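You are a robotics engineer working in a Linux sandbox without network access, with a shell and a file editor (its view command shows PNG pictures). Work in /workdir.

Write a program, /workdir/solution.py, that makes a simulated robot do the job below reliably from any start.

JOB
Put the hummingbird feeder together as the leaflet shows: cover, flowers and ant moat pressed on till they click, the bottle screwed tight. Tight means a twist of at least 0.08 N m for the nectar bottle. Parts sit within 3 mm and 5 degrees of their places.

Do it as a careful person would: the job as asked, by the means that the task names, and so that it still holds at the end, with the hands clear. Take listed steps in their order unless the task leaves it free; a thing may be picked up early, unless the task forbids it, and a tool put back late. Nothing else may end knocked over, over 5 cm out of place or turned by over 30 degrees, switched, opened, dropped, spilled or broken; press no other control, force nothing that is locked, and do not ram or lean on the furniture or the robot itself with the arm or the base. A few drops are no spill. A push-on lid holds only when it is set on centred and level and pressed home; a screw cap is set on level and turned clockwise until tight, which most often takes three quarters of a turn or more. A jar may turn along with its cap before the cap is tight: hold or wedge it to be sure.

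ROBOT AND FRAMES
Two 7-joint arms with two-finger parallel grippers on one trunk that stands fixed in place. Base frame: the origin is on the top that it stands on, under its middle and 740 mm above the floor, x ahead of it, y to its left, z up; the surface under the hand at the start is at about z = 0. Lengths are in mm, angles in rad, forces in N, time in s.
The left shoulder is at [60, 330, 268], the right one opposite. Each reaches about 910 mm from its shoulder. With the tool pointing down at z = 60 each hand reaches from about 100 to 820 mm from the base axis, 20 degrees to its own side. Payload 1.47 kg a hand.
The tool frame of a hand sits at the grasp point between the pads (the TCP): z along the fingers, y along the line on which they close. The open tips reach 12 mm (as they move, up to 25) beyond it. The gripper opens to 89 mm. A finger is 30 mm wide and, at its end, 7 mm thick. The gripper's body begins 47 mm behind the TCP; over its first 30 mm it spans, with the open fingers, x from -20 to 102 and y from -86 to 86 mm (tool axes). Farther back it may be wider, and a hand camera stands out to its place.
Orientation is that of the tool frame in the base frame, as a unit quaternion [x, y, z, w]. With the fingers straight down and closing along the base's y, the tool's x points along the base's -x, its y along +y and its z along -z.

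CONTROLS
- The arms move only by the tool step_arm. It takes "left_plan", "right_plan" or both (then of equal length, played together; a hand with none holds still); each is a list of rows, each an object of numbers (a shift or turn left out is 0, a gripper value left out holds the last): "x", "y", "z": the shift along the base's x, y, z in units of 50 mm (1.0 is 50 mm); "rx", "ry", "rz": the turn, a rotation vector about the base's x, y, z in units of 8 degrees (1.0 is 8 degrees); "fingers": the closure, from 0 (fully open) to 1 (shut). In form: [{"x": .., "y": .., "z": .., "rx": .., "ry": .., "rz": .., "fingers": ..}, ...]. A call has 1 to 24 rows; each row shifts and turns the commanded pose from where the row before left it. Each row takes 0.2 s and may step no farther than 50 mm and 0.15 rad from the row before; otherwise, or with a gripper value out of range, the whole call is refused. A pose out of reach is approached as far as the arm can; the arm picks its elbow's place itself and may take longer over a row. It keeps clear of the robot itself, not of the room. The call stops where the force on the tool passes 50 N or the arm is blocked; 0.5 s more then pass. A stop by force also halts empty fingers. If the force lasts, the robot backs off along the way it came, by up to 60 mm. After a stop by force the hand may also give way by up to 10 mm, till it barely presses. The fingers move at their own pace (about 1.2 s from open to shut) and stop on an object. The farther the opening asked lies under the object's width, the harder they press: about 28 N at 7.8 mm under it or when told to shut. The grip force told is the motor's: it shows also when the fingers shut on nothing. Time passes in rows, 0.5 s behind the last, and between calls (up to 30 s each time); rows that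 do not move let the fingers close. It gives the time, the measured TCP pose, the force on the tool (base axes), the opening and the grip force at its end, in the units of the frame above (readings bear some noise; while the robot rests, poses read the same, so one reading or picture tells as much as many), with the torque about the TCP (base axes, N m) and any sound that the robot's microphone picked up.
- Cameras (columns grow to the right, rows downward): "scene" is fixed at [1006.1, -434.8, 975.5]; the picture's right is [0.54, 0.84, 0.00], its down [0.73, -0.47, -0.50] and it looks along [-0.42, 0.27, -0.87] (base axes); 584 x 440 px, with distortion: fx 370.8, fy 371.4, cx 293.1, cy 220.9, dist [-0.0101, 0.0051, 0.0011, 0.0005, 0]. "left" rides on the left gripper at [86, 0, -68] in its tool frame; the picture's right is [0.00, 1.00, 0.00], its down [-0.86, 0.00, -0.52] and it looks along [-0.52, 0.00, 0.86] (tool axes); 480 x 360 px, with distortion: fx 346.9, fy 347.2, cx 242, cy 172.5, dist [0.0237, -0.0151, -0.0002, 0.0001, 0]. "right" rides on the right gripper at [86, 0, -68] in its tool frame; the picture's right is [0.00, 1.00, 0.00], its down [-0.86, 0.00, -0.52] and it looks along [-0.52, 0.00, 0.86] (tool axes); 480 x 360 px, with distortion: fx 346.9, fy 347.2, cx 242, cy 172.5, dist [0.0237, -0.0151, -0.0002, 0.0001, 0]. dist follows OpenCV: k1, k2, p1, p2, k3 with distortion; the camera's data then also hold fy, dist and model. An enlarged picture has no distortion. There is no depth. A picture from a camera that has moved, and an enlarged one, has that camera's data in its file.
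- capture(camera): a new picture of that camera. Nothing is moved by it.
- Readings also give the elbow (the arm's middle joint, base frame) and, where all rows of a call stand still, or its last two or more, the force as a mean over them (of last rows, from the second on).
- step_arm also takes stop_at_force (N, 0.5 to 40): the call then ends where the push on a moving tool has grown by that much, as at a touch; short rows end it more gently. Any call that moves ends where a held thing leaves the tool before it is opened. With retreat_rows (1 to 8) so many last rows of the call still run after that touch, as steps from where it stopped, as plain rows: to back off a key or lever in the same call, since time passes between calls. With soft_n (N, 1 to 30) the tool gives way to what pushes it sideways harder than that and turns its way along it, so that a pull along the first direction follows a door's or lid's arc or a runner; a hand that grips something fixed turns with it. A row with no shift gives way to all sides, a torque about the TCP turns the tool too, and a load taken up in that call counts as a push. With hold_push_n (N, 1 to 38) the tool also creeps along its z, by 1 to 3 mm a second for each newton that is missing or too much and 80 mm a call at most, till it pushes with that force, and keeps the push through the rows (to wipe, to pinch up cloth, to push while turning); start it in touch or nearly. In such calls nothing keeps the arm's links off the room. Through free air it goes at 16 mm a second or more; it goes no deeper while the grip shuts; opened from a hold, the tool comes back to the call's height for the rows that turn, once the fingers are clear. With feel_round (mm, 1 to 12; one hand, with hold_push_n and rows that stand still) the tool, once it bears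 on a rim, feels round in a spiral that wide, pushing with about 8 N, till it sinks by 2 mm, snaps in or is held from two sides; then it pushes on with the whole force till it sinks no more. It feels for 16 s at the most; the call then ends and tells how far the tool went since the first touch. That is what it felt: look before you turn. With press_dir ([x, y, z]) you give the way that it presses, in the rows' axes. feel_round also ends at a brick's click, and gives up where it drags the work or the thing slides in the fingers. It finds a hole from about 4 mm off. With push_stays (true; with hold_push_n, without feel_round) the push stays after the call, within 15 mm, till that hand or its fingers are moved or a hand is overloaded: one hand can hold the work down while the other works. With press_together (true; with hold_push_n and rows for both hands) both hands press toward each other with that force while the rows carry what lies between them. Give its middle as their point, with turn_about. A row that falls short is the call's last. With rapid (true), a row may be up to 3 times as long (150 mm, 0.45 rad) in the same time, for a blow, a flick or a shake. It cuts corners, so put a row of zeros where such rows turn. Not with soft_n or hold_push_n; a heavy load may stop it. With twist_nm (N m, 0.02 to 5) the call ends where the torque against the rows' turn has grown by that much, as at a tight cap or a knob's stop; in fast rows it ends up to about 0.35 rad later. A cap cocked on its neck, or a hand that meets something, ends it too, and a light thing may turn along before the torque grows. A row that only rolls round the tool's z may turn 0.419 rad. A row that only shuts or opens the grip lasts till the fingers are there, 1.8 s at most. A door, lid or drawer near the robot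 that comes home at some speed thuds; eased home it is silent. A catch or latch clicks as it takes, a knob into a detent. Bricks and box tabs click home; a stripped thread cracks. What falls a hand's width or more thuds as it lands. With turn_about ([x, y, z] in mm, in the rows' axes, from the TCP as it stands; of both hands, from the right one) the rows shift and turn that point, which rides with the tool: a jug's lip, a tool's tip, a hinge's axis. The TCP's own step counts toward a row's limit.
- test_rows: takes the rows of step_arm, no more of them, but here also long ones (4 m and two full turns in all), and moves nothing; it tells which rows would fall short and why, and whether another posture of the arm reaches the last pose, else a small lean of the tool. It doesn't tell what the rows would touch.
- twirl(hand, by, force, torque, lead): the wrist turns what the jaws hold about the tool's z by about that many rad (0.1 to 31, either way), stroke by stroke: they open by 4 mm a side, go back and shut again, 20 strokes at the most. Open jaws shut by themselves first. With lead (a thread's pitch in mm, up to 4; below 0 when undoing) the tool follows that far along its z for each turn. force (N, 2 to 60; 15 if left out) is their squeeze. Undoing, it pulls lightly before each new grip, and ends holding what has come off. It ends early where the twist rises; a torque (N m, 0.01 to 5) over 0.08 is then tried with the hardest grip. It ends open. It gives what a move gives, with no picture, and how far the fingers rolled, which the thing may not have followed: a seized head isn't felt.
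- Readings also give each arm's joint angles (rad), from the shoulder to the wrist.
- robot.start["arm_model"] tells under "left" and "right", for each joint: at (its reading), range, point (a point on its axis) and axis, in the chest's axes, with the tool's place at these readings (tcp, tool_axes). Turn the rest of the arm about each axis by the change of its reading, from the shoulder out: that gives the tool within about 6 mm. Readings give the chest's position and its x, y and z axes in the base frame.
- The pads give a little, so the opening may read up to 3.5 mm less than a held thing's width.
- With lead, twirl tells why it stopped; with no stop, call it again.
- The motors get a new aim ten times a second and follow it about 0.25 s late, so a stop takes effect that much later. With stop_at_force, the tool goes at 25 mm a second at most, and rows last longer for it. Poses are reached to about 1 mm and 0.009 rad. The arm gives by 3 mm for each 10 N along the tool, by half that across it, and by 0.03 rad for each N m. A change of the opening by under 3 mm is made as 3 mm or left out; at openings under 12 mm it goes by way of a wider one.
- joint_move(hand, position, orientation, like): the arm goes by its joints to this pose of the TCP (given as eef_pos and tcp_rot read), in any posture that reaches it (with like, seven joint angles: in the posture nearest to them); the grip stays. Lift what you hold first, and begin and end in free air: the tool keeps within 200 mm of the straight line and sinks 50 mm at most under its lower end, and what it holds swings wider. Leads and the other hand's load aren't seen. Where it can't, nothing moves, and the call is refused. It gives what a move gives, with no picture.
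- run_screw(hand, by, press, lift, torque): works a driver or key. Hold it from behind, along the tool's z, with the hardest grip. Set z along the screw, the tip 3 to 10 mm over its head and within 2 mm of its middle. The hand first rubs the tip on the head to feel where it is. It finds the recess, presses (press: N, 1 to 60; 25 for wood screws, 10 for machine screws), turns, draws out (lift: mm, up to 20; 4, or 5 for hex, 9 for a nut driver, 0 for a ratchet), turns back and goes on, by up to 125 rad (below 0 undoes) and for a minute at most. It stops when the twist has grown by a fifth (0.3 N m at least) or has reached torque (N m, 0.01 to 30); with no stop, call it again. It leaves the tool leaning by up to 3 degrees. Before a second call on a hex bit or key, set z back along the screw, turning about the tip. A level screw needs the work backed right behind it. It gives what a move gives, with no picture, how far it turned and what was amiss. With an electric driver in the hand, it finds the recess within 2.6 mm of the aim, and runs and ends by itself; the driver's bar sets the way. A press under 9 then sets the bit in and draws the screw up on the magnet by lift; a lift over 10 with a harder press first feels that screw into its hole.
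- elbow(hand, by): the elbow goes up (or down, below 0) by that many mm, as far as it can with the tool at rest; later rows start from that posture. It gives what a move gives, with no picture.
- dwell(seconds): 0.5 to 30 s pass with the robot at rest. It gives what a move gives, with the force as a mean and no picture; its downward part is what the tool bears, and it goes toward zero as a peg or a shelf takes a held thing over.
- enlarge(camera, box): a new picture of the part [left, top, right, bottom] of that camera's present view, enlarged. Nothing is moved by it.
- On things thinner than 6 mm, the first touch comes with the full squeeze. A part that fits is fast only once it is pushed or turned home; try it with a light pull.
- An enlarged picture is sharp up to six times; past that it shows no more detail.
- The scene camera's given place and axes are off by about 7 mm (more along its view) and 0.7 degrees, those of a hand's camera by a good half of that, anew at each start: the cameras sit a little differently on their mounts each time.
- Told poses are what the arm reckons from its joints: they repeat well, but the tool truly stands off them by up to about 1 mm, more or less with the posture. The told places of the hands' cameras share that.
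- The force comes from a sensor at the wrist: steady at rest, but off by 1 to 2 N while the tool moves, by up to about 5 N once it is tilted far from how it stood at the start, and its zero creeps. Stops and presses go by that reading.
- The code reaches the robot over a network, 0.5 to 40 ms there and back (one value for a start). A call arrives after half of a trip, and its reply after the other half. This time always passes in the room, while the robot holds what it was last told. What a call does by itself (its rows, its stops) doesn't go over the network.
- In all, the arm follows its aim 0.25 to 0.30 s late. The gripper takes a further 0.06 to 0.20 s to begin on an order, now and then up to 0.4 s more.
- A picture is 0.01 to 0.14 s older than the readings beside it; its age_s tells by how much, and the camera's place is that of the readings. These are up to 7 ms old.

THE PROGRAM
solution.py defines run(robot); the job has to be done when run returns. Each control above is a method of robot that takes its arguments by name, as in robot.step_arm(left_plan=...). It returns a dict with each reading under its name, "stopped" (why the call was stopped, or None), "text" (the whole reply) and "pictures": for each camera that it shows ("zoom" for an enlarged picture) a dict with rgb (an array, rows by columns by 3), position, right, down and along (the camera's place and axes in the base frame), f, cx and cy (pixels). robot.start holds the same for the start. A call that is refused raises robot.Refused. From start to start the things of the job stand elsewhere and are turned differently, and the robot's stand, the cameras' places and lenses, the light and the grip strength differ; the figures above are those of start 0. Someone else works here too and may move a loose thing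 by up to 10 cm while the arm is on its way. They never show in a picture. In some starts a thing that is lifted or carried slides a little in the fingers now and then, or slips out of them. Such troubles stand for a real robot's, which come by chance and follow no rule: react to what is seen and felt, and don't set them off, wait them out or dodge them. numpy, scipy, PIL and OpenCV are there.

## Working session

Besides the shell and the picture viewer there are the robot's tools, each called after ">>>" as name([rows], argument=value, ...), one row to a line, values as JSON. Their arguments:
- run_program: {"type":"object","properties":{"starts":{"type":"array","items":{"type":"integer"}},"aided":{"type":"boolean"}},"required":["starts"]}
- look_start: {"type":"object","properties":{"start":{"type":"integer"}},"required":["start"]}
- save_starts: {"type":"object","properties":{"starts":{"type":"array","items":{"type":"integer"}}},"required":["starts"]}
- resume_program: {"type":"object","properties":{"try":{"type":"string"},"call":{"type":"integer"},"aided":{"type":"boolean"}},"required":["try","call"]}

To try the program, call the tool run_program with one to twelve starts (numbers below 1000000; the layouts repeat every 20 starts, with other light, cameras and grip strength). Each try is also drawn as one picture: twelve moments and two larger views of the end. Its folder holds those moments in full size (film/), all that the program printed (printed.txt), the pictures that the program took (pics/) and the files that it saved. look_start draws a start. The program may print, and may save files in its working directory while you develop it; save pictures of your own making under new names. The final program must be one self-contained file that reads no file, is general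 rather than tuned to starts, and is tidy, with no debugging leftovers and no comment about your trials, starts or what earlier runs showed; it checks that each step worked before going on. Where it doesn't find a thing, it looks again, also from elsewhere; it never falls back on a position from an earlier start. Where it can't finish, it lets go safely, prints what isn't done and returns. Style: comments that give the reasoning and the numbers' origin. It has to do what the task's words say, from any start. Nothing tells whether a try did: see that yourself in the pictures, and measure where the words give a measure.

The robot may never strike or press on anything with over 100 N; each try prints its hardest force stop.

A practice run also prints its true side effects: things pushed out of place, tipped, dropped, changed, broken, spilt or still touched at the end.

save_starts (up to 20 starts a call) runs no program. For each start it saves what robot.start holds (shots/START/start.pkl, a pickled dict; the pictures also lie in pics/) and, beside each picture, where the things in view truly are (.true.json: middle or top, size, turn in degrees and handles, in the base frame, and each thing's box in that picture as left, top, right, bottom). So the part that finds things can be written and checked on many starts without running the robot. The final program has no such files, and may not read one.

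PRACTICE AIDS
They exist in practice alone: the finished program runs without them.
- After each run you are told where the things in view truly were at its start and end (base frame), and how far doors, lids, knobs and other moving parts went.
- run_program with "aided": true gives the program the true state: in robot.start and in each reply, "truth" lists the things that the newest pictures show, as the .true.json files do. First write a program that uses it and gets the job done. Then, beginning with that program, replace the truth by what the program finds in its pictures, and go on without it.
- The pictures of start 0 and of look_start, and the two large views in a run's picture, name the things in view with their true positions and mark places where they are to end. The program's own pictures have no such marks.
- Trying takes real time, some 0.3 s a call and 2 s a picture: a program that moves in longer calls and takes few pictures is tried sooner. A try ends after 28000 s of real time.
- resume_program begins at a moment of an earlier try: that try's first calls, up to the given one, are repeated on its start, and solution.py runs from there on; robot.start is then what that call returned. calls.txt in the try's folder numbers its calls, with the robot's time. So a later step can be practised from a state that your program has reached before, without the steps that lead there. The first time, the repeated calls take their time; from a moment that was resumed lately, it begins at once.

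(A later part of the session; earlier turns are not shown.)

```bash
cd /workdir && cat src/40_rig.py && sed -n 1,122p src/32_shapes.py
```

```text
# ---------------------------------------------------------------- moving and looking

# In transit the hand stays over all that may lie on the table unseen.
UNSEEN = np.array([[0, 0, 5000, 45.0]])


def other(hand):
    return 'left' if hand == 'right' else 'right'


def outward(hand):
    return np.sign(SHOULDER[hand][1])


def from_shoulder(hand, places):
    return np.linalg.norm((places - SHOULDER[hand])[..., :2], axis=-1)


def camera_pose(at, along):
    """The tool pose that puts its camera at a place, looking along a way, with the picture level."""
    along = unit(along)
    right = unit(np.cross(Z, along))
    return compose((at, np.c_[right, np.cross(along, right), along]), invert(CAMERA_MOUNT))


def drawn_back(pose, by):
    return shifted(pose, -by * pose[1][:, 2])


class Rig:
    """The robot with its latest readings and what is known to be in its way. One arm works at a
    time; the other waits, folded up high."""

    def __init__(self, robot):
        self.robot, self.now, self.parked = robot, dict(robot.start), set()
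        self.clicked = False  # whether a click was heard since a part was last brought to its seat
        self.fits = 0  # how many push fits hold, by their sounds: they snap home and pop apart
        self.zero = {hand: np.zeros(3) for hand in HANDS}  # what the force sensors read untouched
        self.correction = {hand: NO_CORRECTION for hand in HANDS}
        self.calibration = {hand: 0.0 for hand in HANDS}
        self.mount = {hand: compose(invert(self.pose(hand)), told_pose(robot.start['pictures'][hand]))
                      for hand in HANDS}
        self.load = {hand: NO_BALLS for hand in HANDS}
        self.waiting = {hand: self.balls(hand)[:5] for hand in HANDS}  # each arm as last parked
        self.trail = {hand: [] for hand in HANDS}  # both ends of each leg since the arm was parked
        self.barred = {hand: [] for hand in HANDS}  # postures in which it met something unknown
        self.obstacles = {}
        # No wall stands within these discs (x, y, radius): round the mast, round the arms' feet,
        # which need this room to turn, round the hands as they started and straight ahead.
        self.free = [(0, 0, 125), (480, 0, 250)]
        for hand in HANDS:
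            self.free += [(*SHOULDER[hand][:2], 190), (*self.pose(hand)[0][:2], 120),
                          (400, 300 * outward(hand), 200)]

    def call(self, control, **arguments):
        """Every control goes through here, so that no reading and no sound is missed."""
        reply = getattr(self.robot, control)(**arguments)
        self.now.update(reply)
        heard = str(reply.get('heard'))
        self.clicked |= 'snap' in heard
        self.fits += heard.count('snap') - heard.count('pop')
        return reply

    def pose(self, hand):
        rotation = Rotation.from_quat(self.now[hand + '_tcp_rot']).as_matrix()
        return np.array(self.now[hand + '_eef_pos']), rotation

    def joints(self, hand):
        return np.array(self.now[hand + '_joint angles'])

    def width(self, hand):
        return self.now[hand + '_gripper_width']

    def twist(self, hand):
        return self.now[hand + '_wrist_torque'][2]

    def force(self, hand):
        return self.now[hand + '_force'] - self.zero[hand]

    def force_at_rest(self, hand):
        self.call('dwell', seconds=0.5)
        return self.force(hand)

    def tare(self, hand):
        """The sensor's zero creeps, and shifts with the tool's tilt and load."""
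        self.zero[hand] += self.force_at_rest(hand)

    def balls(self, hand):
        (at, rotation), load = self.pose(hand), self.load[hand]
        return np.vstack([robot_balls(hand, self.joints(hand), self.width(hand)),
                          np.c_[at + load[:, :3] @ rotation.T, load[:, 3]]])

    def columns(self, without=()):
        return np.vstack([NO_BALLS] + [each for thing, each in self.obstacles.items()
                                       if thing not in without])

    def space(self, hand, width=None, without=(), extra=NO_BALLS, loaded=True, planning=False):
        """The room for one arm. For planning, the other arm counts as parked."""
        columns = np.vstack([extra, self.columns(without)])
        second = self.waiting[other(hand)] if planning else self.balls(other(hand))
        fixed = np.vstack([MAST_BALLS, second])
        return Space(hand, self.width(hand) if width is None else width, columns, fixed,
                     np.array(self.free, float), self.load[hand] if loaded else NO_BALLS, self.barred[hand])

    def free_hands(self, place):
        """The empty hands, first the one that is handier for a place or is at work already. An arm has
        the most freedom from 290 to 550 mm from its shoulder."""
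        return sorted((hand for hand in HANDS if not len(self.load[hand])), key=lambda hand: (
            max(abs(from_shoulder(hand, place) - 420), 130) + 100 * (hand in self.parked)))

    def use(self, hand):
        self.park(other(hand))
        self.parked.discard(hand)

    def park(self, hand, best=0.9):
        """Folds an arm up with its hand over all else, if it can be turned outward by the best angle."""
        if hand not in self.parked:
            options = list(product((0.9, 0.45, 0.0), around(6)))
            ways = [[(SHOULDER[hand] + 210 * heading(out * outward(hand)) + 290 * Z, turn(yaw * Z) @ DOWN)]
                    for out, yaw in options]
            try:
                self.reach(hand, ways, np.array([2 * abs(out - best) for out, _ in options]))
            except NoWay:
                if not self.trail[hand]:
                    raise
                self.retrace(hand)
                return self.park(hand, best)
            self.parked.add(hand)
            self.waiting[hand], self.trail[hand] = self.balls(hand), []

    def retrace(self, hand):
        """Backs out of a tight corner along the last two legs, which were free on the way in."""
        earlier, last = self.trail[hand][:-4], self.trail[hand][-4:]
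        for joints in last[::-1]:
            self.leg(hand, joints)
        self.trail[hand] = earlier

    def reach(self, hand, ways, extra_costs=0.0, space=None, least_gap=0.0):
        """Travels to the first pose of the cheapest of the ways and returns that way's index. Plain
        paths with 12 mm to spare come first, searched and tighter ones after them."""
        costs, joints = (space or self.space(hand)).postures(ways, self.joints(hand), least_gap)
        costs = costs + extra_costs
        order = [int(i) for i in np.argsort(costs) if np.isfinite(costs[i])]
        for count, spare, search in ((4, 12, False), (1, 12, True), (4, 5, False), (3, 3, True)):
            for i in order[:count]:
                legs = self.space(hand, extra=UNSEEN).path(self.joints(hand), joints[i],
                                                           self.trail[hand][-10:], spare, search)
                if legs and all(self.leg(hand, each) for each in legs):
                    return i
        raise NoWay(f'the {hand} hand finds no way there')

    def leg(self, hand, joints, splits=3):
        """Goes to a posture along the straight line in joint space, in halves if need be. False if
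        that is refused. Where the arm meets something, it goes back and shuns that posture."""
        start = self.joints(hand)
        if not bulges(hand, start, joints):
            with suppress(self.robot.Refused):
                stopped = self.joint_move(hand, joints)
                if stopped and 'left the tool' not in stopped:
                    self.barred[hand].append(self.joints(hand))
                    self.joint_move(hand, start)
                if stopped:
                    raise Failed(f'the {hand} arm was stopped: {stopped}')
                self.trail[hand] += [start, joints]
                return True
        return splits > 0 and all(self.leg(hand, end, splits - 1) for end in ((start + joints) / 2, joints))

    def joint_move(self, hand, joints):
        position, rotation = tool_at(hand, joints)
        return self.call('joint_move', hand=hand, position=position.tolist(), like=joints.tolist(),
                         orientation=Rotation.from_matrix(rotation).as_quat().tolist())['stopped']

    def step(self, hand, rows, **options):
        """Plays rows and says why they were stopped, if they were."""
        return self.call('step_arm', **{hand + '_plan': rows}, **options)['stopped']

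    def rows(self, hand, pose):
        """A straight line as rows in step_arm's units, well within a row's 50 mm and 0.15 rad."""
        at, rotation = self.pose(hand)
        shift, spin = pose[0] - at, turn_between(rotation, pose[1])
        count = int(np.ceil(max(length(shift) / 30, length(spin) / 0.12, 1)))
        values = np.r_[shift / 50, np.degrees(spin) / 8] / count
        return [dict(zip(('x', 'y', 'z', 'rx', 'ry', 'rz'), values.tolist()))] * min(count, 24)

    def line(self, hand, pose):
        stopped = self.step(hand, self.rows(hand, pose))
        if 'left the tool' in str(stopped):  # no obstacle; the opening tells what is still held
            stopped = self.step(hand, self.rows(hand, pose))
        if stopped:
            raise Failed(f'the {hand} arm was stopped: {stopped}')

    def shift(self, hand, by):
        self.line(hand, shifted(self.pose(hand), by))

    def feel(self, hand, pose, force=3.5):
        """Goes straight to a pose unless it touches something. Returns how far short it ended. The
        force is just over the 2 N by which the sensor errs in motion."""
        self.step(hand, self.rows(hand, pose), stop_at_force=force)
        return length(pose[0] - self.pose(hand)[0])

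    def push(self, hand, force):
        """Bears straight down with a force, which lasts till the next move."""
        self.step(hand, [{}] * 2, hold_push_n=force, press_dir=[0, 0, -1])

    def roll(self, hand, angle, step, **options):
        """Turns the hand about the upright, clockwise from above, in rows of at most step rad."""
        count = min(int(abs(angle) / step) + 1, 24)
        row = {'rz': -np.degrees(np.clip(angle / count, -step, step)) / 8}
        return self.step(hand, [row] * count, **options)

    def spin(self, hand):
        """The last joint's angle, counted clockwise from above when the fingers point down."""
        return self.joints(hand)[6] * SENSE[hand][6]

    def free_roll(self, hand, without):
        """The least and the most spin to which the hand can roll from where it is."""
        spins = np.linspace(-2.9, 2.9, 59)
        joints = np.tile(self.joints(hand), (len(spins), 1))
        joints[:, 6] = spins * SENSE[hand][6]
        blocked = spins[self.space(hand, without=without).gaps(joints).min(0) < 3]
        first = blocked[blocked < self.spin(hand)].max(initial=-3.0) + 0.1
        last = blocked[blocked >= self.spin(hand)].min(initial=3.0) - 0.1
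        if last - first < 1.9:  # a stroke of 1 rad, and 0.9 rad in hand for tightening
            raise NoWay(f'the {hand} hand has no room to turn')
        return first, last

    def fingers(self, hand, width):
        self.step(hand, [{'fingers': float(np.clip(1 - width / OPEN, 0, 1))}])

    def view_of(self, hand, picture):
        balls = {each: self.balls(each) for each in HANDS}
        if hand not in HANDS:
            return View(picture, balls)
        return View(picture, balls, hand, self.correction[hand], self.mount[hand], self.width(hand))

    def capture(self, camera):
        return self.view_of(camera, self.call('capture', camera=camera)['pictures'][camera])

    def enlarge(self, hand, box):
        reply = self.call('enlarge', camera=hand, box=[float(edge) for edge in box])
        return self.view_of(hand, reply['pictures']['zoom'])

    def close_up(self, hand, point, size):
        """An enlarged picture, at least size mm wide and high, round a point. It is sharp to six times."""
        picture = self.robot.start['pictures'][hand]
        at, axes = compose(compose(self.pose(hand), self.mount[hand]), self.correction[hand])
        x, y, depth = (point - at) @ axes
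        high, wide = picture['rgb'].shape[:2]
        half = vec(wide, high) / 2 * np.clip(picture['f'] * size / max(depth, 1) / high, 1 / 6, 1)
        middle = vec(picture['cx'], picture['cy']) + picture['f'] * vec(x, y) / max(depth, 1)
        middle = np.clip(middle, half, vec(wide, high) - half)
        view = self.enlarge(hand, np.r_[middle - half, middle + half])
        view.far = depth
        return view

    def calibrate(self, hand):
        """Finds how the camera truly sits from where it shows the open fingers, which stand in the
        picture's lower corners. Before a dark background it is tried again at the next stop."""
        if self.calibration[hand] > 0.9 or self.width(hand) < OPEN - 2:
            return
        views = [self.enlarge(hand, box) for box in ((0, 210, 200, 360), (280, 210, 480, 360))]
        for view in views:
            view.robot_mask[:] = 0
        tool, camera = views[0].tool, (views[0].at, views[0].axes)
        # The camera may sit 10 mm off, but the fit only holds on to edges within about 3 mm.
        steps = (0, 4, -4, 8, -8)
        for off in sorted((vec(right, 0, along) for right in steps for along in steps), key=length):
            seen, share = fit(fingers_shape(self.width(hand)), shifted(tool, camera[1] @ off), views,
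                              (4, 4, 4, 0.005, 0.005, 0.005), (7, 5, 3, 2, 1, 0.6), tool[1])
            if share > self.calibration[hand]:
                self.calibration[hand] = share
                truly = compose(tool, compose(invert(seen), camera))
                self.correction[hand] = compose(invert(views[0].told), truly)
            if share > 0.9:
                return

    def aim(self, hand, point, distance, spread, shunned=()):
        """Puts the camera at a distance from a point, with a free sight of all within spread mm of
        it, and if it can not from the shunned directions. From 60 degrees up, a part shows both its
        top and its side. Returns the direction that it looks from."""
        sides = np.array([heading(yaw) * np.cos(up) + Z * np.sin(up)
                          for yaw in around(12) for up in (1.3, 1.05, 0.8, 0.55)])
        space = self.space(hand)
        steps = np.linspace(0.3, 0.9, 9)
        sight = point + distance * steps[:, None] * sides[:, None]
        widths = spread * (1 - steps)
        robot = np.vstack([space.fixed, self.balls(hand)[:5]])
        blocked = -np.minimum(space.room_gaps(sight, widths).min((0, 2)), ball_gaps(sight, widths, robot))
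        costs = 2 * np.abs(np.arcsin(sides[:, 2]) - 1.05) + 0.15 * np.clip(blocked, 0, 40)
        for side in shunned:
            costs += 1.5 * (sides @ side > 0.85)
        ways = [[camera_pose(point + side * distance, -side)] for side in sides]
        return sides[self.reach(hand, ways, costs, least_gap=12)]


# ---------------------------------------------------------------- the parts' shapes

def circle(radius, z, count=48):
    angles = around(count)
    return np.c_[radius * np.cos(angles), radius * np.sin(angles), np.full(count, float(z))]


def lathe(profile, count=48):
    """The corner points of a convex body of revolution, from (radius, height) pairs."""
    return np.vstack([circle(radius, z, count) for radius, z in profile])


def slab(half_width, y_range, end, corner):
    """A finger's plate: 45 mm long up to its end, where the corners are rounded."""
    rim = [(half_width - corner * (1 - np.cos(a)), end - corner * (1 - np.sin(a)))
           for a in np.linspace(0, np.pi / 2, 4)] + [(half_width, end - 45)]
    return np.array([(side * x, y, z) for x, z in rim for side in (-1, 1) for y in y_range])


def plank(start, end):
    """A length of the drying board, which is 345 mm long, 70 mm wide and 12 mm thick."""
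    return np.array(list(product(np.linspace(start, end, 12), (-35, 35), (0, 12))))


def hoop(inner, outer, low, high):
    """A ring as 24 convex lengths."""
    corners = np.stack([circle(radius, z, 24) for radius in (inner, outer) for z in (low, high)], 1)
    return list(np.concatenate([corners, np.roll(corners, 1, 0)], 1))


class Shape:
    """A thing as convex pieces, in a frame at its foot with z up as it sits in the feeder.

    Holes are dark discs that face up, each with the pieces that can hide it. Stripes are thin red
    circles. Wires take room, but hardly show. Of an open thing, screens are what is opaque, and the
    window is the two rims of the opening that one sees through."""

    def __init__(self, colour, pieces, holes=(), stripes=(), wires=(), screens=(), window=()):
        self.colour, self.pieces, self.holes, self.stripes = colour, pieces, holes, stripes
        self.window = window
        self.solids = pieces + list(wires)
        self.screens = screens or self.solids
        self.points = np.vstack(self.solids)
        self.centre = Z * (self.points[:, 2].min() + self.points[:, 2].max()) / 2
        self.size = 2 * np.linalg.norm(self.points - self.centre, axis=1).max()

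    def middle(self, pose):
        return pose[0] + pose[1] @ self.centre

    def lowest(self, pose):
        return float(pose[0][2] + (self.points @ pose[1][2]).min())

    def standing(self, rotation, at, floor=0.0):
        """The pose with this rotation whose middle is over a place and that touches the floor."""
        pose = at - rotation @ self.centre, rotation
        return shifted(pose, (floor - self.lowest(pose)) * Z)

    def columns(self, pose):
        """Upright columns (x, y, radius, top) that hold the shape: a row of them for each piece."""
        columns = []
        for piece in self.solids:
            points = pose[0] + piece @ pose[1].T
            middle, (long, wide), angle = cv2.minAreaRect(points[:, :2].astype('f4'))
            along = heading(np.radians(angle + 90 * (wide > long)))[:2]
            half, radius = abs(long - wide) / 2, min(long, wide) / 2
            columns += [(*(middle + along * step), radius, points[:, 2].max())
                        for step in np.linspace(-half, half, 1 + round(4 * half / max(radius, 4)))]
        return np.array(columns)

    @cached_property
    def balls(self):
        """Small balls spread over the outline, to stand for the thing while it is carried."""
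        radius, chosen = 1 + self.size / 30, [self.points[0]]
        apart = np.linalg.norm(self.points - chosen[0], axis=1)
        while apart.max() > 4.5 * radius:
            chosen.append(self.points[apart.argmax()])
            apart = np.minimum(apart, np.linalg.norm(self.points - chosen[-1], axis=1))
        chosen = np.array(chosen)
        return np.c_[chosen - radius * unit(chosen - self.centre), np.full(len(chosen), radius)]


def fingers_shape(width):
    """Both fingers in the tool frame, as their own camera shows them: rubber pad, steel plate and the
    block behind it."""
    tip, half = tip_reach(width), width / 2
    return Shape('dark', [piece * vec(1, side, 1) for side in (-1, 1) for piece in (
        slab(14.6, (half, half + 1.9), tip - 0.7, 2.6), slab(15.8, (half + 1.9, half + 7), tip + 0.3, 3.3),
        slab(7.1, (half + 7, half + 14.4), tip - 9.2, 2))])


# All sizes were measured by fitting these shapes to close-ups from many sides.
PORT_CIRCLE = 42.9
PORTS = [PORT_CIRCLE * heading(a) for a in around(4)]
PETALS = [8.4 * heading(a) for a in around(5)]
BASIN = Shape('red', [lathe([(49, 0), (64.3, 14), (64.3, 18.4)]), lathe([(58.85, 18), (58.85, 38.4)])])
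RING = Shape('dark', [lathe([(87.6, 9.2), (90, 11.5), (90, 15.9), (87.6, 18.2)], 72),
                      lathe([(64.5, 0), (64.5, 11)])],
             screens=hoop(83, 90, 9.5, 18) + hoop(60, 64.5, 0, 11))
# The hand's camera sees too little of a held ring's outline to tell its tilt from that alone.
HELD_RING = Shape('dark', RING.pieces, window=(circle(60.9, 0, 72), circle(60.9, 11, 72)))
COVER = Shape('red', [lathe([(63.05, 0), (63.05, 13)]), lathe([(19, 13), (19, 30)], 24)]
              + [port + lathe([(9.5, 13), (9.5, 24)], 16) for port in PORTS],
              holes=[(circle(13.95, 28.55), ())]
              + [(port + circle(4.8, 22.9, 24), (1,)) for port in PORTS])
FLOWER = Shape('yellow', [lathe([(3.9, 0), (4.65, 1), (4.65, 9)], 16),
                          lathe([(7.25, 11), (7.25, 21.3), (5, 24.7)], 20)]
               + [petal + lathe([(7.05, 9.1), (7.05, 11.1)], 24) for petal in PETALS],
               holes=[(circle(1.78, 24.7, 16), ())])
BOTTLE = Shape('pink', [lathe([(13.75, 0), (13.75, 20)], 24),
                        lathe([(13.75, 20), (27, 40), (27, 101), (20, 106.5)]),
                        lathe([(20, 106.5), (20, 118.8), (19, 120)], 32)],
               stripes=[circle(27.1, z) for z in (55.2, 70.2, 85.2)],
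               wires=[lathe([(27, 90), (27, 101)])])  # so that columns fill its corners
MOAT = Shape('red', [lathe([(23.9, 0), (23.9, 15.8)]), lathe([(26.95, 15.8), (26.95, 35.9)])],
             wires=[lathe([(10, 36), (10, 50), (4, 56)], 12)])
SOCKETS = np.array([x * X for x in (-46, 16, 78, 140)])
BOARD = Shape('wood', [plank(-172.5, 172.5), lathe([(9, 12), (9, 55)], 16) - 129 * X]
              + [socket + lathe([(11, 12), (11, 24)], 16) for socket in SOCKETS],
              holes=[(socket + circle(4.8, 23, 16), ()) for socket in SOCKETS],
              wires=[plank(-172.5, -156), plank(156, 172.5)])  # so that columns fill its corners
```

```bash
cd /workdir && ls runs | tail -14; ls runs/035_start1003 | head; cat runs/035_start1003/printed.txt | head -50; cat dev/fuzz.py | head -80
```

```text
034_start92
034_start96
035_start1000
035_start1001
035_start1003
035_start1010
035_start1011
035_start1012
035_start1013
035_start1014
035_start1015
035_start1016
035_start1018
035_start1019
calls.txt
film
film.png
log.txt
ov
pics
printed.txt
solution.py
views.pkl
210 the flowers: the left arm was stopped: stopped (left hand): the held thing left the tool; the commanded pose is now the measured one
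227 the flowers: the left arm was stopped: stopped (left hand): the held thing left the tool; the commanded pose is now the measured one
281 the flowers: no hand gets at the flower
302 the flowers: no hand gets at the flower
359 the flowers: no hand gets at the flower
385 the flowers: no hand gets at the flower
413 the flowers: no hand gets at the flower
438 the flowers: no hand gets at the flower
464 the flowers: no hand gets at the flower
494 the flowers: no hand gets at the flower
517 the flowers: no hand gets at the flower
546 the flowers: no hand gets at the flower
576 the flowers: no hand gets at the flower
600 the flowers: no hand gets at the flower
626 the flowers: no hand gets at the flower
658 the flowers: no hand gets at the flower
682 the flowers: no hand gets at the flower
704 the flowers: no hand gets at the flower
719 the flowers: no hand gets at the flower
748 the flowers: no hand gets at the flower
749 Not done: the flowers, the bottle, the ant moat
"""pick coverage: fuzz.py KIND ZONE N  (ZONE: base, mast, board, leaflet, ring, far)"""
import sys; A=sys.argv[1:]
from fake import *
import collections, multiprocessing
def setup():
    f=Fake(4,1); patch(f); job=f.job=S.Job(f); job.find_parts()
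    for h in HANDS: job.rig.park(h)
    return f,job
f,job=setup(); T=job.table; rig=job.rig; KEEP=dict(rig.obstacles); FREE=list(rig.free)
def one(a):
    name,zone,seed=a; rng=np.random.default_rng(seed); part=[p for p in T.parts if p.name==name][0]
    rig.obstacles={}; rig.free=list(FREE); rests=part.kind.rests; k=rng.integers(len(rests)) if name=='flower' else 0
    R=turn(rng.uniform(0,6.3)*Z)@rests[k][0]
    def lay(c): return part.shape.standing(R,c)
    def pts(c): p=lay(c); return p[0]+part.shape.points@R.T
    gap=rng.uniform(0,float(A[3]) if len(A)>3 else 25); az=rng.uniform(-2,2)
    if zone in('base','mast'):
        o=vec(60,330*rng.choice([-1,1]),0) if zone=='base' else np.zeros(3); az=az if zone=='base' else az*.8
        d=200.
        for _ in range(4): d+=78+gap-np.linalg.norm((pts(o+d*heading(az))-o)[:,:2],axis=1).min()
        c=o+d*heading(az)
    elif zone=='far':
        o=vec(60,330*rng.choice([-1,1]),0); d=rng.uniform(700,880); az=rng.uniform(-.3,1.2)*np.sign(o[1]); c=o+d*heading(az)
    else:
        o=vec(rng.uniform(250,550),rng.uniform(-300,300),0); Ro=turn(rng.uniform(0,6.3)*Z)
        if zone=='board': cols=BOARD.columns((o,Ro))
        elif zone=='ring': cols=np.vstack([RING.columns((o+18.4*Z,Ro)),COVER.columns((o+30*Z,Ro))])
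        else:
            o[0]+=200; Ro=turn(rng.uniform(-.8,.8)*Z); b,a=Ro[:,0],Ro[:,1]
            cols=leaflet_columns(np.array([o-215*a-100*b,o+215*a-100*b,o+215*a+75*b+270*Z,o-215*a+75*b+270*Z]))
        rig.obstacles['x']=cols; az=rng.uniform(0,6.3) if zone!='leaflet' else azimuth(-b)+az; d=400.
        for _ in range(12):
            P=pts(o+d*heading(az)); d+=gap-(np.linalg.norm(P[::3,None,:2]-cols[:,:2],axis=-1)-cols[:,2]).min()
        c=o+d*heading(az)
        if min(np.linalg.norm((c-q)[:2]) for q in (0*Z,*SHOULDER.values()))<130+part.shape.size/2: return None
    T.note(part,lay(c),1); ok=[]; rig.free.append((*c[:2],float(os.environ.get("FREE",150))))
    for gi,g in enumerate(part.kind.grips):
        for h in rig.free_hands(c):
            if np.isfinite(job.pick_space(part,h,g,planning=True).postures(pick_ways(part,g)[0],least_gap=.5)[0]).any(): ok.append(gi); break
        if ok and '-a' not in sys.argv: break
    if not ok and name=='flower':
        ways,costs=nudge_ways(T,part)
        for h in rig.free_hands(c):
            q=rig.space(h,0,[part],planning=True).postures(ways,least_gap=.5)[0]+costs
            if np.isfinite(q).any(): ok.append(99); w=ways[q.argmin()]; '-w' in sys.argv and print(c.round(),(w[3][0]-w[1][0]).round(),w[1][1][:,2]); break
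    return k,gap,d,az,ok,c,azimuth(R[:,2])-az
if __name__=='__main__':
  for name in A[0].split(','):
    for zone in A[1].split(','):
        t0=time.time(); Rs=[r for r in multiprocessing.Pool(2).map(one,[(name,zone,s) for s in range(int(A[2]))],1) if r]
        for k in sorted({r[0] for r in Rs}):
            g=[r for r in Rs if r[0]==k]; bad=[r for r in g if not r[4]]
            print(name,zone,'rest',k,len(g),'bad',len(bad),sorted((round(r[1]),round(r[2]),round(np.degrees(r[3]))) for r in bad)[-6:],dict(sorted(collections.Counter(r[4][0] for r in g if r[4]).items())),'%.0fs'%(time.time()-t0),flush=True)
```

```bash
cd /workdir && ls runs/035_start1003/film; ls runs/035_start1003/ov | tail -5; sed -n 225,262p runs/035_start1003/calls.txt | cut -c1-170
```

```text
00_0s.png
01_34s.png
02_61s.png
03_98s.png
04_138s.png
05_172s.png
06_242s.png
07_299s.png
08_417s.png
09_574s.png
10_639s.png
11_749s.png
178_identify_flower.jpg
179_identify_ring.jpg
180_follow_cover.jpg
182_identify_flower.jpg
184_identify_flower.jpg
225 254.5 s step_arm
226 255.3 s step_arm
227 256.4 s step_arm
228 257.3 s step_arm
229 258.7 s joint_move
230 258.8 s enlarge
231 261.5 s joint_move
232 261.5 s enlarge
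233 261.6 s enlarge
234 264.3 s joint_move
235 264.3 s capture
236 266.6 s joint_move
237 266.7 s capture
238 269.1 s joint_move
239 269.1 s enlarge
240 272.6 s joint_move
241 275.1 s joint_move
242 276.4 s joint_move
243 277.4 s joint_move
244 279.6 s joint_move
245 280.6 s joint_move
246 283.3 s joint_move
247 285.9 s joint_move
248 285.9 s enlarge
249 289.5 s joint_move
250 291.2 s joint_move
251 292.4 s joint_move
252 293.4 s joint_move
253 296.2 s joint_move
254 297.2 s joint_move
255 299.2 s step_arm
256 300.3 s joint_move
257 301.6 s step_arm
258 304.4 s joint_move
259 304.4 s enlarge
260 308.1 s joint_move
261 308.1 s enlarge
262 308.2 s enlarge
```

View /workdir/runs/035_start1003/film.png

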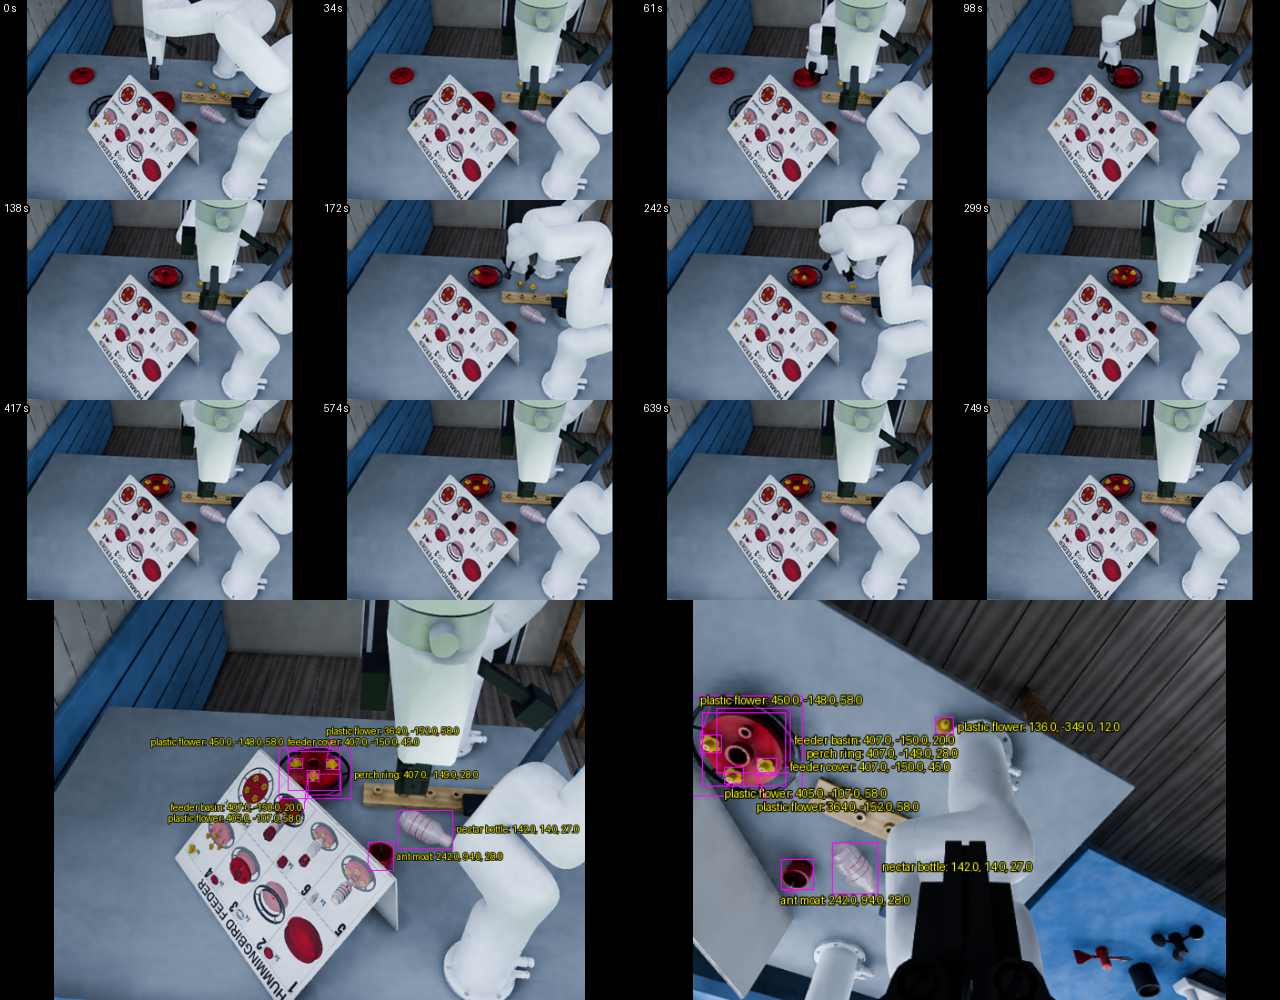

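>>> run_program(starts=[100,101,102,103,104,105,106,107,108,111,112,119], aided=false)

```text
start 100: the program ran to its end; ended at 1569 s after 1376 calls; force stops 0; side effects: none; picture: runs/036_start100/film.png
truly, at the start (base frame, mm): feeder basin middle [432.0, -124.0, 20.0], turned -155.0 degrees; perch ring middle [656.0, -168.0, 10.0], turned -83.0 degrees; feeder cover middle [872.0, -249.0, 15.0], turned -59.0 degrees; plastic flower middle [-26.0, -193.0, 13.0], turned 152.0 degrees; plastic flower middle [145.0, -29.0, 13.0], turned -149.0 degrees; plastic flower middle [273.0, -170.0, 13.0], turned 105.0 degrees; plastic flower middle [255.0, -51.0, 11.0], turned -11.0 degrees; nectar bottle middle [43.0, -188.0, 29.0], turned -134.0 degrees; ant moat middle [253.0, 2.0, 28.0], turned -83.0 degrees; feeder leaflet middle [459.0, 313.0, 133.0], turned -4.0 degrees; drying board middle [153.0, -109.0, 28.0], turned 0.0 degrees
truly, at the end (base frame, mm): feeder basin middle [434.0, -21.0, 20.0], turned -128.0 degrees; perch ring middle [433.0, -21.0, 28.0], turned -65.0 degrees; feeder cover middle [434.0, -21.0, 45.0], turned 35.0 degrees; plastic flower middle [476.0, -29.0, 58.0], turned 173.0 degrees; plastic flower middle [426.0, -64.0, 58.0], turned -168.0 degrees; plastic flower middle [392.0, -14.0, 58.0], turned 173.0 degrees; plastic flower middle [336.0, 36.0, 40.0], turned 10.0 degrees; ant moat middle [320.0, 46.0, 28.0], turned -83.0 degrees
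the flowers: the flower is nowhere to be seen
the flowers: the flower is nowhere to be seen
the flowers: the flower is nowhere to be seen
the flowers: the flower is nowhere to be seen
the flowers: the flower is nowhere to be seen
the flowers: the flower is nowhere to be seen
the flowers: the flower is nowhere to be seen
the flowers: the flower is nowhere to be seen
the flowers: the flower is nowhere to be seen
the flowers: the flower is nowhere to be seen
the flowers: the flower is nowhere to be seen
the flowers: the flower is nowhere to be seen
the flowers: the flower is nowhere to be seen
the flowers: the flower is nowhere to be seen
the flowers: the flower is nowhere to be seen
the flowers: the flower is nowhere to be seen
the flowers: the flower is nowhere to be seen
the flowers: the flower is nowhere to be seen
the flowers: the flower is nowhere to be seen
the flowers: the flower is nowhere to be seen
Not done: the flowers, the bottle, the ant moat

start 101: the program ran to its end; ended at 605 s after 482 calls; force stops 0; side effects: none; picture: runs/036_start101/film.png
truly, at the start (base frame, mm): feeder basin middle [450.0, -144.0, 20.0], turned -85.0 degrees; perch ring middle [681.0, -142.0, 10.0], turned -8.0 degrees; feeder cover middle [869.0, -12.0, 15.0], turned -95.0 degrees; plastic flower middle [237.0, 52.0, 13.0], turned -54.0 degrees; plastic flower middle [361.0, 3.0, 13.0], turned -84.0 degrees; plastic flower middle [-7.0, -131.0, 25.0], turned -68.0 degrees; plastic flower middle [144.0, -121.0, 25.0], turned 65.0 degrees; nectar bottle middle [203.0, -191.0, 27.0], turned 17.0 degrees; ant moat middle [137.0, 71.0, 28.0], turned 46.0 degrees; feeder leaflet middle [513.0, 271.0, 133.0], turned -19.0 degrees; drying board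 middle [153.0, -110.0, 28.0], turned 0.0 degrees
truly, at the end (base frame, mm): feeder basin middle [536.0, -138.0, 20.0], turned -96.0 degrees; perch ring middle [537.0, -139.0, 28.0], turned -54.0 degrees; feeder cover middle [536.0, -138.0, 45.0], turned 154.0 degrees; plastic flower middle [577.0, -125.0, 58.0], turned -103.0 degrees; plastic flower middle [522.0, -98.0, 58.0], turned -163.0 degrees; plastic flower middle [495.0, -152.0, 58.0], turned -12.0 degrees; plastic flower middle [550.0, -179.0, 58.0], turned -14.0 degrees; nectar bottle middle [536.0, -138.0, 105.0], turned 69.0 degrees; ant moat middle [536.0, -138.0, 180.0], turned -20.0 degrees
the flowers: the fingers met something on their way to the flower
The feeder is assembled.

start 102: the program ran to its end; ended at 340 s after 292 calls; force stops 0; side effects: none; picture: runs/036_start102/film.png
truly, at the start (base frame, mm): feeder basin middle [194.0, 195.0, 20.0], turned 179.0 degrees; perch ring middle [386.0, 60.0, 10.0], turned -92.0 degrees; feeder cover middle [304.0, -222.0, 15.0], turned 177.0 degrees; plastic flower middle [394.0, 522.0, 13.0], turned -31.0 degrees; plastic flower middle [166.0, 563.0, 25.0], turned -167.0 degrees; plastic flower middle [383.0, 381.0, 13.0], turned -4.0 degrees; plastic flower middle [163.0, 67.0, 13.0], turned 133.0 degrees; nectar bottle middle [349.0, 444.0, 27.0], turned -8.0 degrees; ant moat middle [415.0, 321.0, 28.0], turned -177.0 degrees; drying board middle [194.0, 539.0, 28.0], turned -85.0 degrees; feeder leaflet middle [614.0, 249.0, 133.0], turned -93.0 degrees
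truly, at the end (base frame, mm): feeder basin middle [225.0, -64.0, 20.0], turned -144.0 degrees; perch ring middle [226.0, -64.0, 28.0], turned -96.0 degrees; feeder cover middle [225.0, -64.0, 45.0], turned 170.0 degrees; plastic flower middle [260.0, -39.0, 58.0], turned -83.0 degrees; plastic flower middle [250.0, -99.0, 58.0], turned 129.0 degrees; plastic flower middle [200.0, -29.0, 58.0], turned -151.0 degrees; plastic flower middle [190.0, -88.0, 58.0], turned 117.0 degrees; nectar bottle middle [225.0, -64.0, 105.0], turned -9.0 degrees; ant moat middle [225.0, -64.0, 180.0], turned 120.0 degrees
The feeder is assembled.

start 103: the program ran to its end; ended at 372 s after 316 calls; force stops 0; side effects: none; picture: runs/036_start103/film.png
truly, at the start (base frame, mm): feeder basin middle [377.0, -45.0, 20.0], turned -107.0 degrees; perch ring middle [614.0, 10.0, 10.0], turned 92.0 degrees; feeder cover middle [811.0, -223.0, 15.0], turned 89.0 degrees; plastic flower middle [-34.0, -161.0, 13.0], turned -63.0 degrees; plastic flower middle [193.0, -202.0, 13.0], turned 98.0 degrees; plastic flower middle [130.0, -188.0, 13.0], turned 43.0 degrees; plastic flower middle [87.0, -129.0, 24.0], turned 119.0 degrees; nectar bottle middle [142.0, 14.0, 27.0], turned 146.0 degrees; ant moat middle [242.0, 94.0, 28.0], turned -87.0 degrees; feeder leaflet middle [454.0, 196.0, 76.0], turned -48.0 degrees
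truly, at the end (base frame, mm): feeder basin middle [371.0, -230.0, 20.0], turned -150.0 degrees; perch ring middle [371.0, -231.0, 28.0], turned 93.0 degrees; feeder cover middle [371.0, -230.0, 45.0], turned 58.0 degrees; plastic flower middle [381.0, -272.0, 58.0], turned 10.0 degrees; plastic flower middle [361.0, -189.0, 58.0], turned 117.0 degrees; plastic flower middle [329.0, -240.0, 58.0], turned 14.0 degrees; plastic flower middle [413.0, -220.0, 58.0], turned -2.0 degrees; nectar bottle middle [371.0, -230.0, 105.0], turned 150.0 degrees; ant moat middle [371.0, -230.0, 180.0], turned -104.0 degrees
the cover: the right arm was stopped: stopped (right hand): the held thing left the tool; the commanded pose is now the measured one
The feeder is assembled.

start 104: the program ran to its end; ended at 393 s after 318 calls; force stops 0; side effects: none; picture: runs/036_start104/film.png
truly, at the start (base frame, mm): feeder basin middle [285.0, 239.0, 20.0], turned -82.0 degrees; perch ring middle [211.0, 33.0, 10.0], turned 178.0 degrees; feeder cover middle [342.0, -215.0, 15.0], turned -113.0 degrees; plastic flower middle [169.0, 261.0, 13.0], turned 55.0 degrees; plastic flower middle [360.0, 533.0, 13.0], turned -51.0 degrees; plastic flower middle [260.0, 438.0, 12.0], turned -5.0 degrees; plastic flower middle [159.0, 633.0, 13.0], turned 24.0 degrees; nectar bottle middle [14.0, 796.0, 27.0], turned 153.0 degrees; ant moat middle [339.0, 464.0, 28.0], turned 10.0 degrees; drying board middle [212.0, 538.0, 28.0], turned -93.0 degrees; feeder leaflet middle [615.0, 90.0, 133.0], turned -90.0 degrees
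truly, at the end (base frame, mm): feeder basin middle [394.0, 164.0, 20.0], turned -104.0 degrees; perch ring middle [394.0, 164.0, 28.0], turned 166.0 degrees; feeder cover middle [394.0, 164.0, 45.0], turned -93.0 degrees; plastic flower middle [365.0, 196.0, 58.0], turned 22.0 degrees; plastic flower middle [426.0, 193.0, 58.0], turned -122.0 degrees; plastic flower middle [422.0, 132.0, 58.0], turned -55.0 degrees; plastic flower middle [361.0, 136.0, 58.0], turned -127.0 degrees; nectar bottle middle [394.0, 164.0, 105.0], turned 74.0 degrees; ant moat middle [394.0, 164.0, 180.0], turned -38.0 degrees
The feeder is assembled.

start 105: the program ran to its end; ended at 350 s after 299 calls; force stops 0; side effects: none; picture: runs/036_start105/film.png
truly, at the start (base frame, mm): feeder basin middle [206.0, 207.0, 20.0], turned -147.0 degrees; perch ring middle [304.0, -34.0, 10.0], turned 49.0 degrees; feeder cover middle [297.0, -250.0, 15.0], turned 0.0 degrees; plastic flower middle [143.0, 449.0, 25.0], turned -84.0 degrees; plastic flower middle [340.0, 297.0, 13.0], turned 176.0 degrees; plastic flower middle [316.0, 514.0, 13.0], turned 106.0 degrees; plastic flower middle [122.0, 586.0, 13.0], turned 38.0 degrees; nectar bottle middle [365.0, 421.0, 27.0], turned 91.0 degrees; ant moat middle [355.0, 202.0, 28.0], turned 147.0 degrees; feeder leaflet middle [632.0, 180.0, 133.0], turned -102.0 degrees; drying board middle [175.0, 502.0, 28.0], turned -93.0 degrees
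truly, at the end (base frame, mm): feeder basin middle [195.0, 144.0, 20.0], turned -157.0 degrees; perch ring middle [195.0, 145.0, 28.0], turned 3.0 degrees; feeder cover middle [195.0, 144.0, 45.0], turned 38.0 degrees; plastic flower middle [200.0, 187.0, 58.0], turned 168.0 degrees; plastic flower middle [238.0, 139.0, 58.0], turned -147.0 degrees; plastic flower middle [190.0, 101.0, 58.0], turned 66.0 degrees; plastic flower middle [153.0, 149.0, 58.0], turned -79.0 degrees; nectar bottle middle [195.0, 144.0, 105.0], turned 13.0 degrees; ant moat middle [195.0, 144.0, 180.0], turned 95.0 degrees
the cover: the cover is not in the fingers as it should be
The feeder is assembled.

start 106: the program ran to its end; ended at 359 s after 312 calls; force stops 0; side effects: none; picture: runs/036_start106/film.png
truly, at the start (base frame, mm): feeder basin middle [379.0, 250.0, 20.0], turned -126.0 degrees; perch ring middle [361.0, 22.0, 10.0], turned -93.0 degrees; feeder cover middle [170.0, -179.0, 15.0], turned 111.0 degrees; plastic flower middle [177.0, 438.0, 13.0], turned 167.0 degrees; plastic flower middle [173.0, 613.0, 25.0], turned -85.0 degrees; plastic flower middle [298.0, 463.0, 13.0], turned -90.0 degrees; plastic flower middle [151.0, 118.0, 13.0], turned 46.0 degrees; nectar bottle middle [116.0, 578.0, 27.0], turned 74.0 degrees; ant moat middle [392.0, 459.0, 28.0], turned 48.0 degrees; feeder leaflet middle [632.0, 265.0, 133.0], turned -85.0 degrees; drying board middle [216.0, 542.0, 28.0], turned -83.0 degrees
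truly, at the end (base frame, mm): feeder basin middle [301.0, 221.0, 20.0], turned 73.0 degrees; perch ring middle [301.0, 221.0, 28.0], turned -80.0 degrees; feeder cover middle [301.0, 221.0, 45.0], turned 110.0 degrees; plastic flower middle [319.0, 260.0, 58.0], turned 170.0 degrees; plastic flower middle [340.0, 202.0, 58.0], turned 77.0 degrees; plastic flower middle [262.0, 239.0, 58.0], turned -133.0 degrees; plastic flower middle [283.0, 182.0, 58.0], turned 138.0 degrees; nectar bottle middle [301.0, 221.0, 105.0], turned -127.0 degrees; ant moat middle [301.0, 221.0, 180.0], turned -5.0 degrees
The feeder is assembled.

start 107: the program ran to its end; ended at 309 s after 267 calls; force stops 0; side effects: none; picture: runs/036_start107/film.png
truly, at the start (base frame, mm): feeder basin middle [253.0, 237.0, 20.0], turned -7.0 degrees; perch ring middle [271.0, -3.0, 10.0], turned -113.0 degrees; feeder cover middle [390.0, -227.0, 15.0], turned -155.0 degrees; plastic flower middle [254.0, 572.0, 25.0], turned -39.0 degrees; plastic flower middle [120.0, 601.0, 13.0], turned 96.0 degrees; plastic flower middle [333.0, 579.0, 13.0], turned 88.0 degrees; plastic flower middle [384.0, 269.0, 13.0], turned 7.0 degrees; nectar bottle middle [116.0, 763.0, 27.0], turned -165.0 degrees; ant moat middle [357.0, 405.0, 28.0], turned 65.0 degrees; feeder leaflet middle [568.0, 170.0, 133.0], turned -106.0 degrees; drying board middle [231.0, 561.0, 28.0], turned -92.0 degrees
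truly, at the end (base frame, mm): feeder basin middle [264.0, 231.0, 20.0], turned -16.0 degrees; perch ring middle [263.0, 232.0, 28.0], turned -144.0 degrees; feeder cover middle [264.0, 231.0, 45.0], turned -98.0 degrees; plastic flower middle [238.0, 266.0, 58.0], turned -127.0 degrees; plastic flower middle [298.0, 257.0, 58.0], turned 63.0 degrees; plastic flower middle [290.0, 197.0, 58.0], turned 117.0 degrees; plastic flower middle [230.0, 206.0, 58.0], turned -89.0 degrees; nectar bottle middle [264.0, 231.0, 105.0], turned 139.0 degrees; ant moat middle [264.0, 231.0, 180.0], turned 4.0 degrees
The feeder is assembled.

start 108: the program ran to its end; ended at 380 s after 323 calls; force stops 0; side effects: none; picture: runs/036_start108/film.png
truly, at the start (base frame, mm): feeder basin middle [476.0, -63.0, 20.0], turned -170.0 degrees; perch ring middle [420.0, 220.0, 10.0], turned -166.0 degrees; feeder cover middle [191.0, -55.0, 15.0], turned -66.0 degrees; plastic flower middle [547.0, 259.0, 11.0], turned 87.0 degrees; plastic flower middle [548.0, 66.0, 13.0], turned 108.0 degrees; plastic flower middle [610.0, 189.0, 12.0], turned -55.0 degrees; plastic flower middle [584.0, 304.0, 13.0], turned -142.0 degrees; nectar bottle middle [856.0, 293.0, 27.0], turned -137.0 degrees; ant moat middle [734.0, 71.0, 28.0], turned -25.0 degrees; feeder leaflet middle [575.0, -305.0, 133.0], turned 172.0 degrees; drying board middle [756.0, 232.0, 28.0], turned 174.0 degrees
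truly, at the end (base frame, mm): feeder basin middle [482.0, -65.0, 20.0], turned -177.0 degrees; perch ring middle [482.0, -64.0, 28.0], turned 162.0 degrees; feeder cover middle [482.0, -65.0, 45.0], turned -52.0 degrees; plastic flower middle [525.0, -70.0, 58.0], turned 106.0 degrees; plastic flower middle [477.0, -108.0, 58.0], turned 138.0 degrees; plastic flower middle [487.0, -22.0, 58.0], turned 30.0 degrees; plastic flower middle [439.0, -60.0, 58.0], turned 89.0 degrees; nectar bottle middle [482.0, -65.0, 105.0], turned 48.0 degrees; ant moat middle [482.0, -65.0, 180.0], turned -43.0 degrees
The feeder is assembled.

start 111: the program ran to its end; ended at 314 s after 261 calls; force stops 0; side effects: none; picture: runs/036_start111/film.png
truly, at the start (base frame, mm): feeder basin middle [422.0, 135.0, 20.0], turned 154.0 degrees; perch ring middle [212.0, -82.0, 10.0], turned 97.0 degrees; feeder cover middle [18.0, 148.0, 15.0], turned -92.0 degrees; plastic flower middle [588.0, -53.0, 13.0], turned -175.0 degrees; plastic flower middle [627.0, 29.0, 13.0], turned -93.0 degrees; plastic flower middle [365.0, -45.0, 13.0], turned -21.0 degrees; plastic flower middle [800.0, 172.0, 13.0], turned -164.0 degrees; nectar bottle middle [674.0, 193.0, 28.0], turned 138.0 degrees; ant moat middle [729.0, -131.0, 28.0], turned -64.0 degrees; feeder leaflet middle [560.0, -335.0, 133.0], turned 178.0 degrees
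truly, at the end (base frame, mm): feeder basin middle [432.0, 132.0, 20.0], turned 147.0 degrees; perch ring middle [431.0, 133.0, 28.0], turned 34.0 degrees; feeder cover middle [432.0, 132.0, 45.0], turned -150.0 degrees; plastic flower middle [473.0, 121.0, 58.0], turned -135.0 degrees; plastic flower middle [443.0, 174.0, 58.0], turned -129.0 degrees; plastic flower middle [420.0, 91.0, 58.0], turned 25.0 degrees; plastic flower middle [390.0, 143.0, 58.0], turned 98.0 degrees; nectar bottle middle [432.0, 132.0, 105.0], turned 56.0 degrees; ant moat middle [432.0, 132.0, 180.0], turned -15.0 degrees
The feeder is assembled.

start 112: the program ran to its end; ended at 388 s after 334 calls; force stops 0; side effects: none; picture: runs/036_start112/film.png
truly, at the start (base frame, mm): feeder basin middle [262.0, -205.0, 20.0], turned -50.0 degrees; perch ring middle [359.0, -416.0, 10.0], turned 141.0 degrees; feeder cover middle [583.0, -534.0, 15.0], turned 82.0 degrees; plastic flower middle [137.0, -273.0, 13.0], turned 80.0 degrees; plastic flower middle [324.0, -106.0, 13.0], turned -165.0 degrees; plastic flower middle [41.0, -228.0, 25.0], turned 164.0 degrees; plastic flower middle [150.0, 59.0, 13.0], turned 168.0 degrees; nectar bottle middle [171.0, -121.0, 27.0], turned -170.0 degrees; ant moat middle [190.0, -347.0, 28.0], turned -173.0 degrees; feeder leaflet middle [554.0, -62.0, 133.0], turned -49.0 degrees
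truly, at the end (base frame, mm): feeder basin middle [328.0, -215.0, 20.0], turned -59.0 degrees; perch ring middle [328.0, -214.0, 28.0], turned -152.0 degrees; feeder cover middle [328.0, -215.0, 45.0], turned 84.0 degrees; plastic flower middle [355.0, -249.0, 58.0], turned 112.0 degrees; plastic flower middle [361.0, -188.0, 58.0], turned 166.0 degrees; plastic flower middle [294.0, -242.0, 58.0], turned -148.0 degrees; plastic flower middle [301.0, -182.0, 58.0], turned 138.0 degrees; nectar bottle middle [328.0, -215.0, 105.0], turned -56.0 degrees; ant moat middle [328.0, -215.0, 180.0], turned -148.0 degrees
the ring: the ring is no longer as it was
The feeder is assembled.

start 119: the program ran to its end; ended at 431 s after 360 calls; force stops 0; side effects: none; picture: runs/036_start119/film.png
truly, at the start (base frame, mm): feeder basin middle [254.0, 212.0, 20.0], turned -24.0 degrees; perch ring middle [356.0, -26.0, 10.0], turned -85.0 degrees; feeder cover middle [401.0, -244.0, 15.0], turned 105.0 degrees; plastic flower middle [157.0, 508.0, 13.0], turned 42.0 degrees; plastic flower middle [439.0, 398.0, 13.0], turned -150.0 degrees; plastic flower middle [167.0, 457.0, 13.0], turned 167.0 degrees; plastic flower middle [234.0, 513.0, 24.0], turned 4.0 degrees; nectar bottle middle [204.0, 616.0, 39.0], turned 23.0 degrees; ant moat middle [344.0, 454.0, 28.0], turned -85.0 degrees; feeder leaflet middle [579.0, 191.0, 133.0], turned -88.0 degrees; drying board middle [240.0, 498.0, 28.0], turned -90.0 degrees
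truly, at the end (base frame, mm): feeder basin middle [333.0, 191.0, 20.0], turned -54.0 degrees; perch ring middle [333.0, 192.0, 28.0], turned -79.0 degrees; feeder cover middle [333.0, 191.0, 45.0], turned 151.0 degrees; plastic flower middle [345.0, 149.0, 58.0], turned -78.0 degrees; plastic flower middle [291.0, 179.0, 58.0], turned -175.0 degrees; plastic flower middle [321.0, 232.0, 58.0], turned -104.0 degrees; plastic flower middle [374.0, 203.0, 58.0], turned -143.0 degrees; nectar bottle middle [333.0, 191.0, 105.0], turned 86.0 degrees; ant moat middle [333.0, 191.0, 180.0], turned -150.0 degrees
the flowers: the fingers met something on their way to the flower
the flowers: the flower is not in the fingers as it should be
The feeder is assembled.
```

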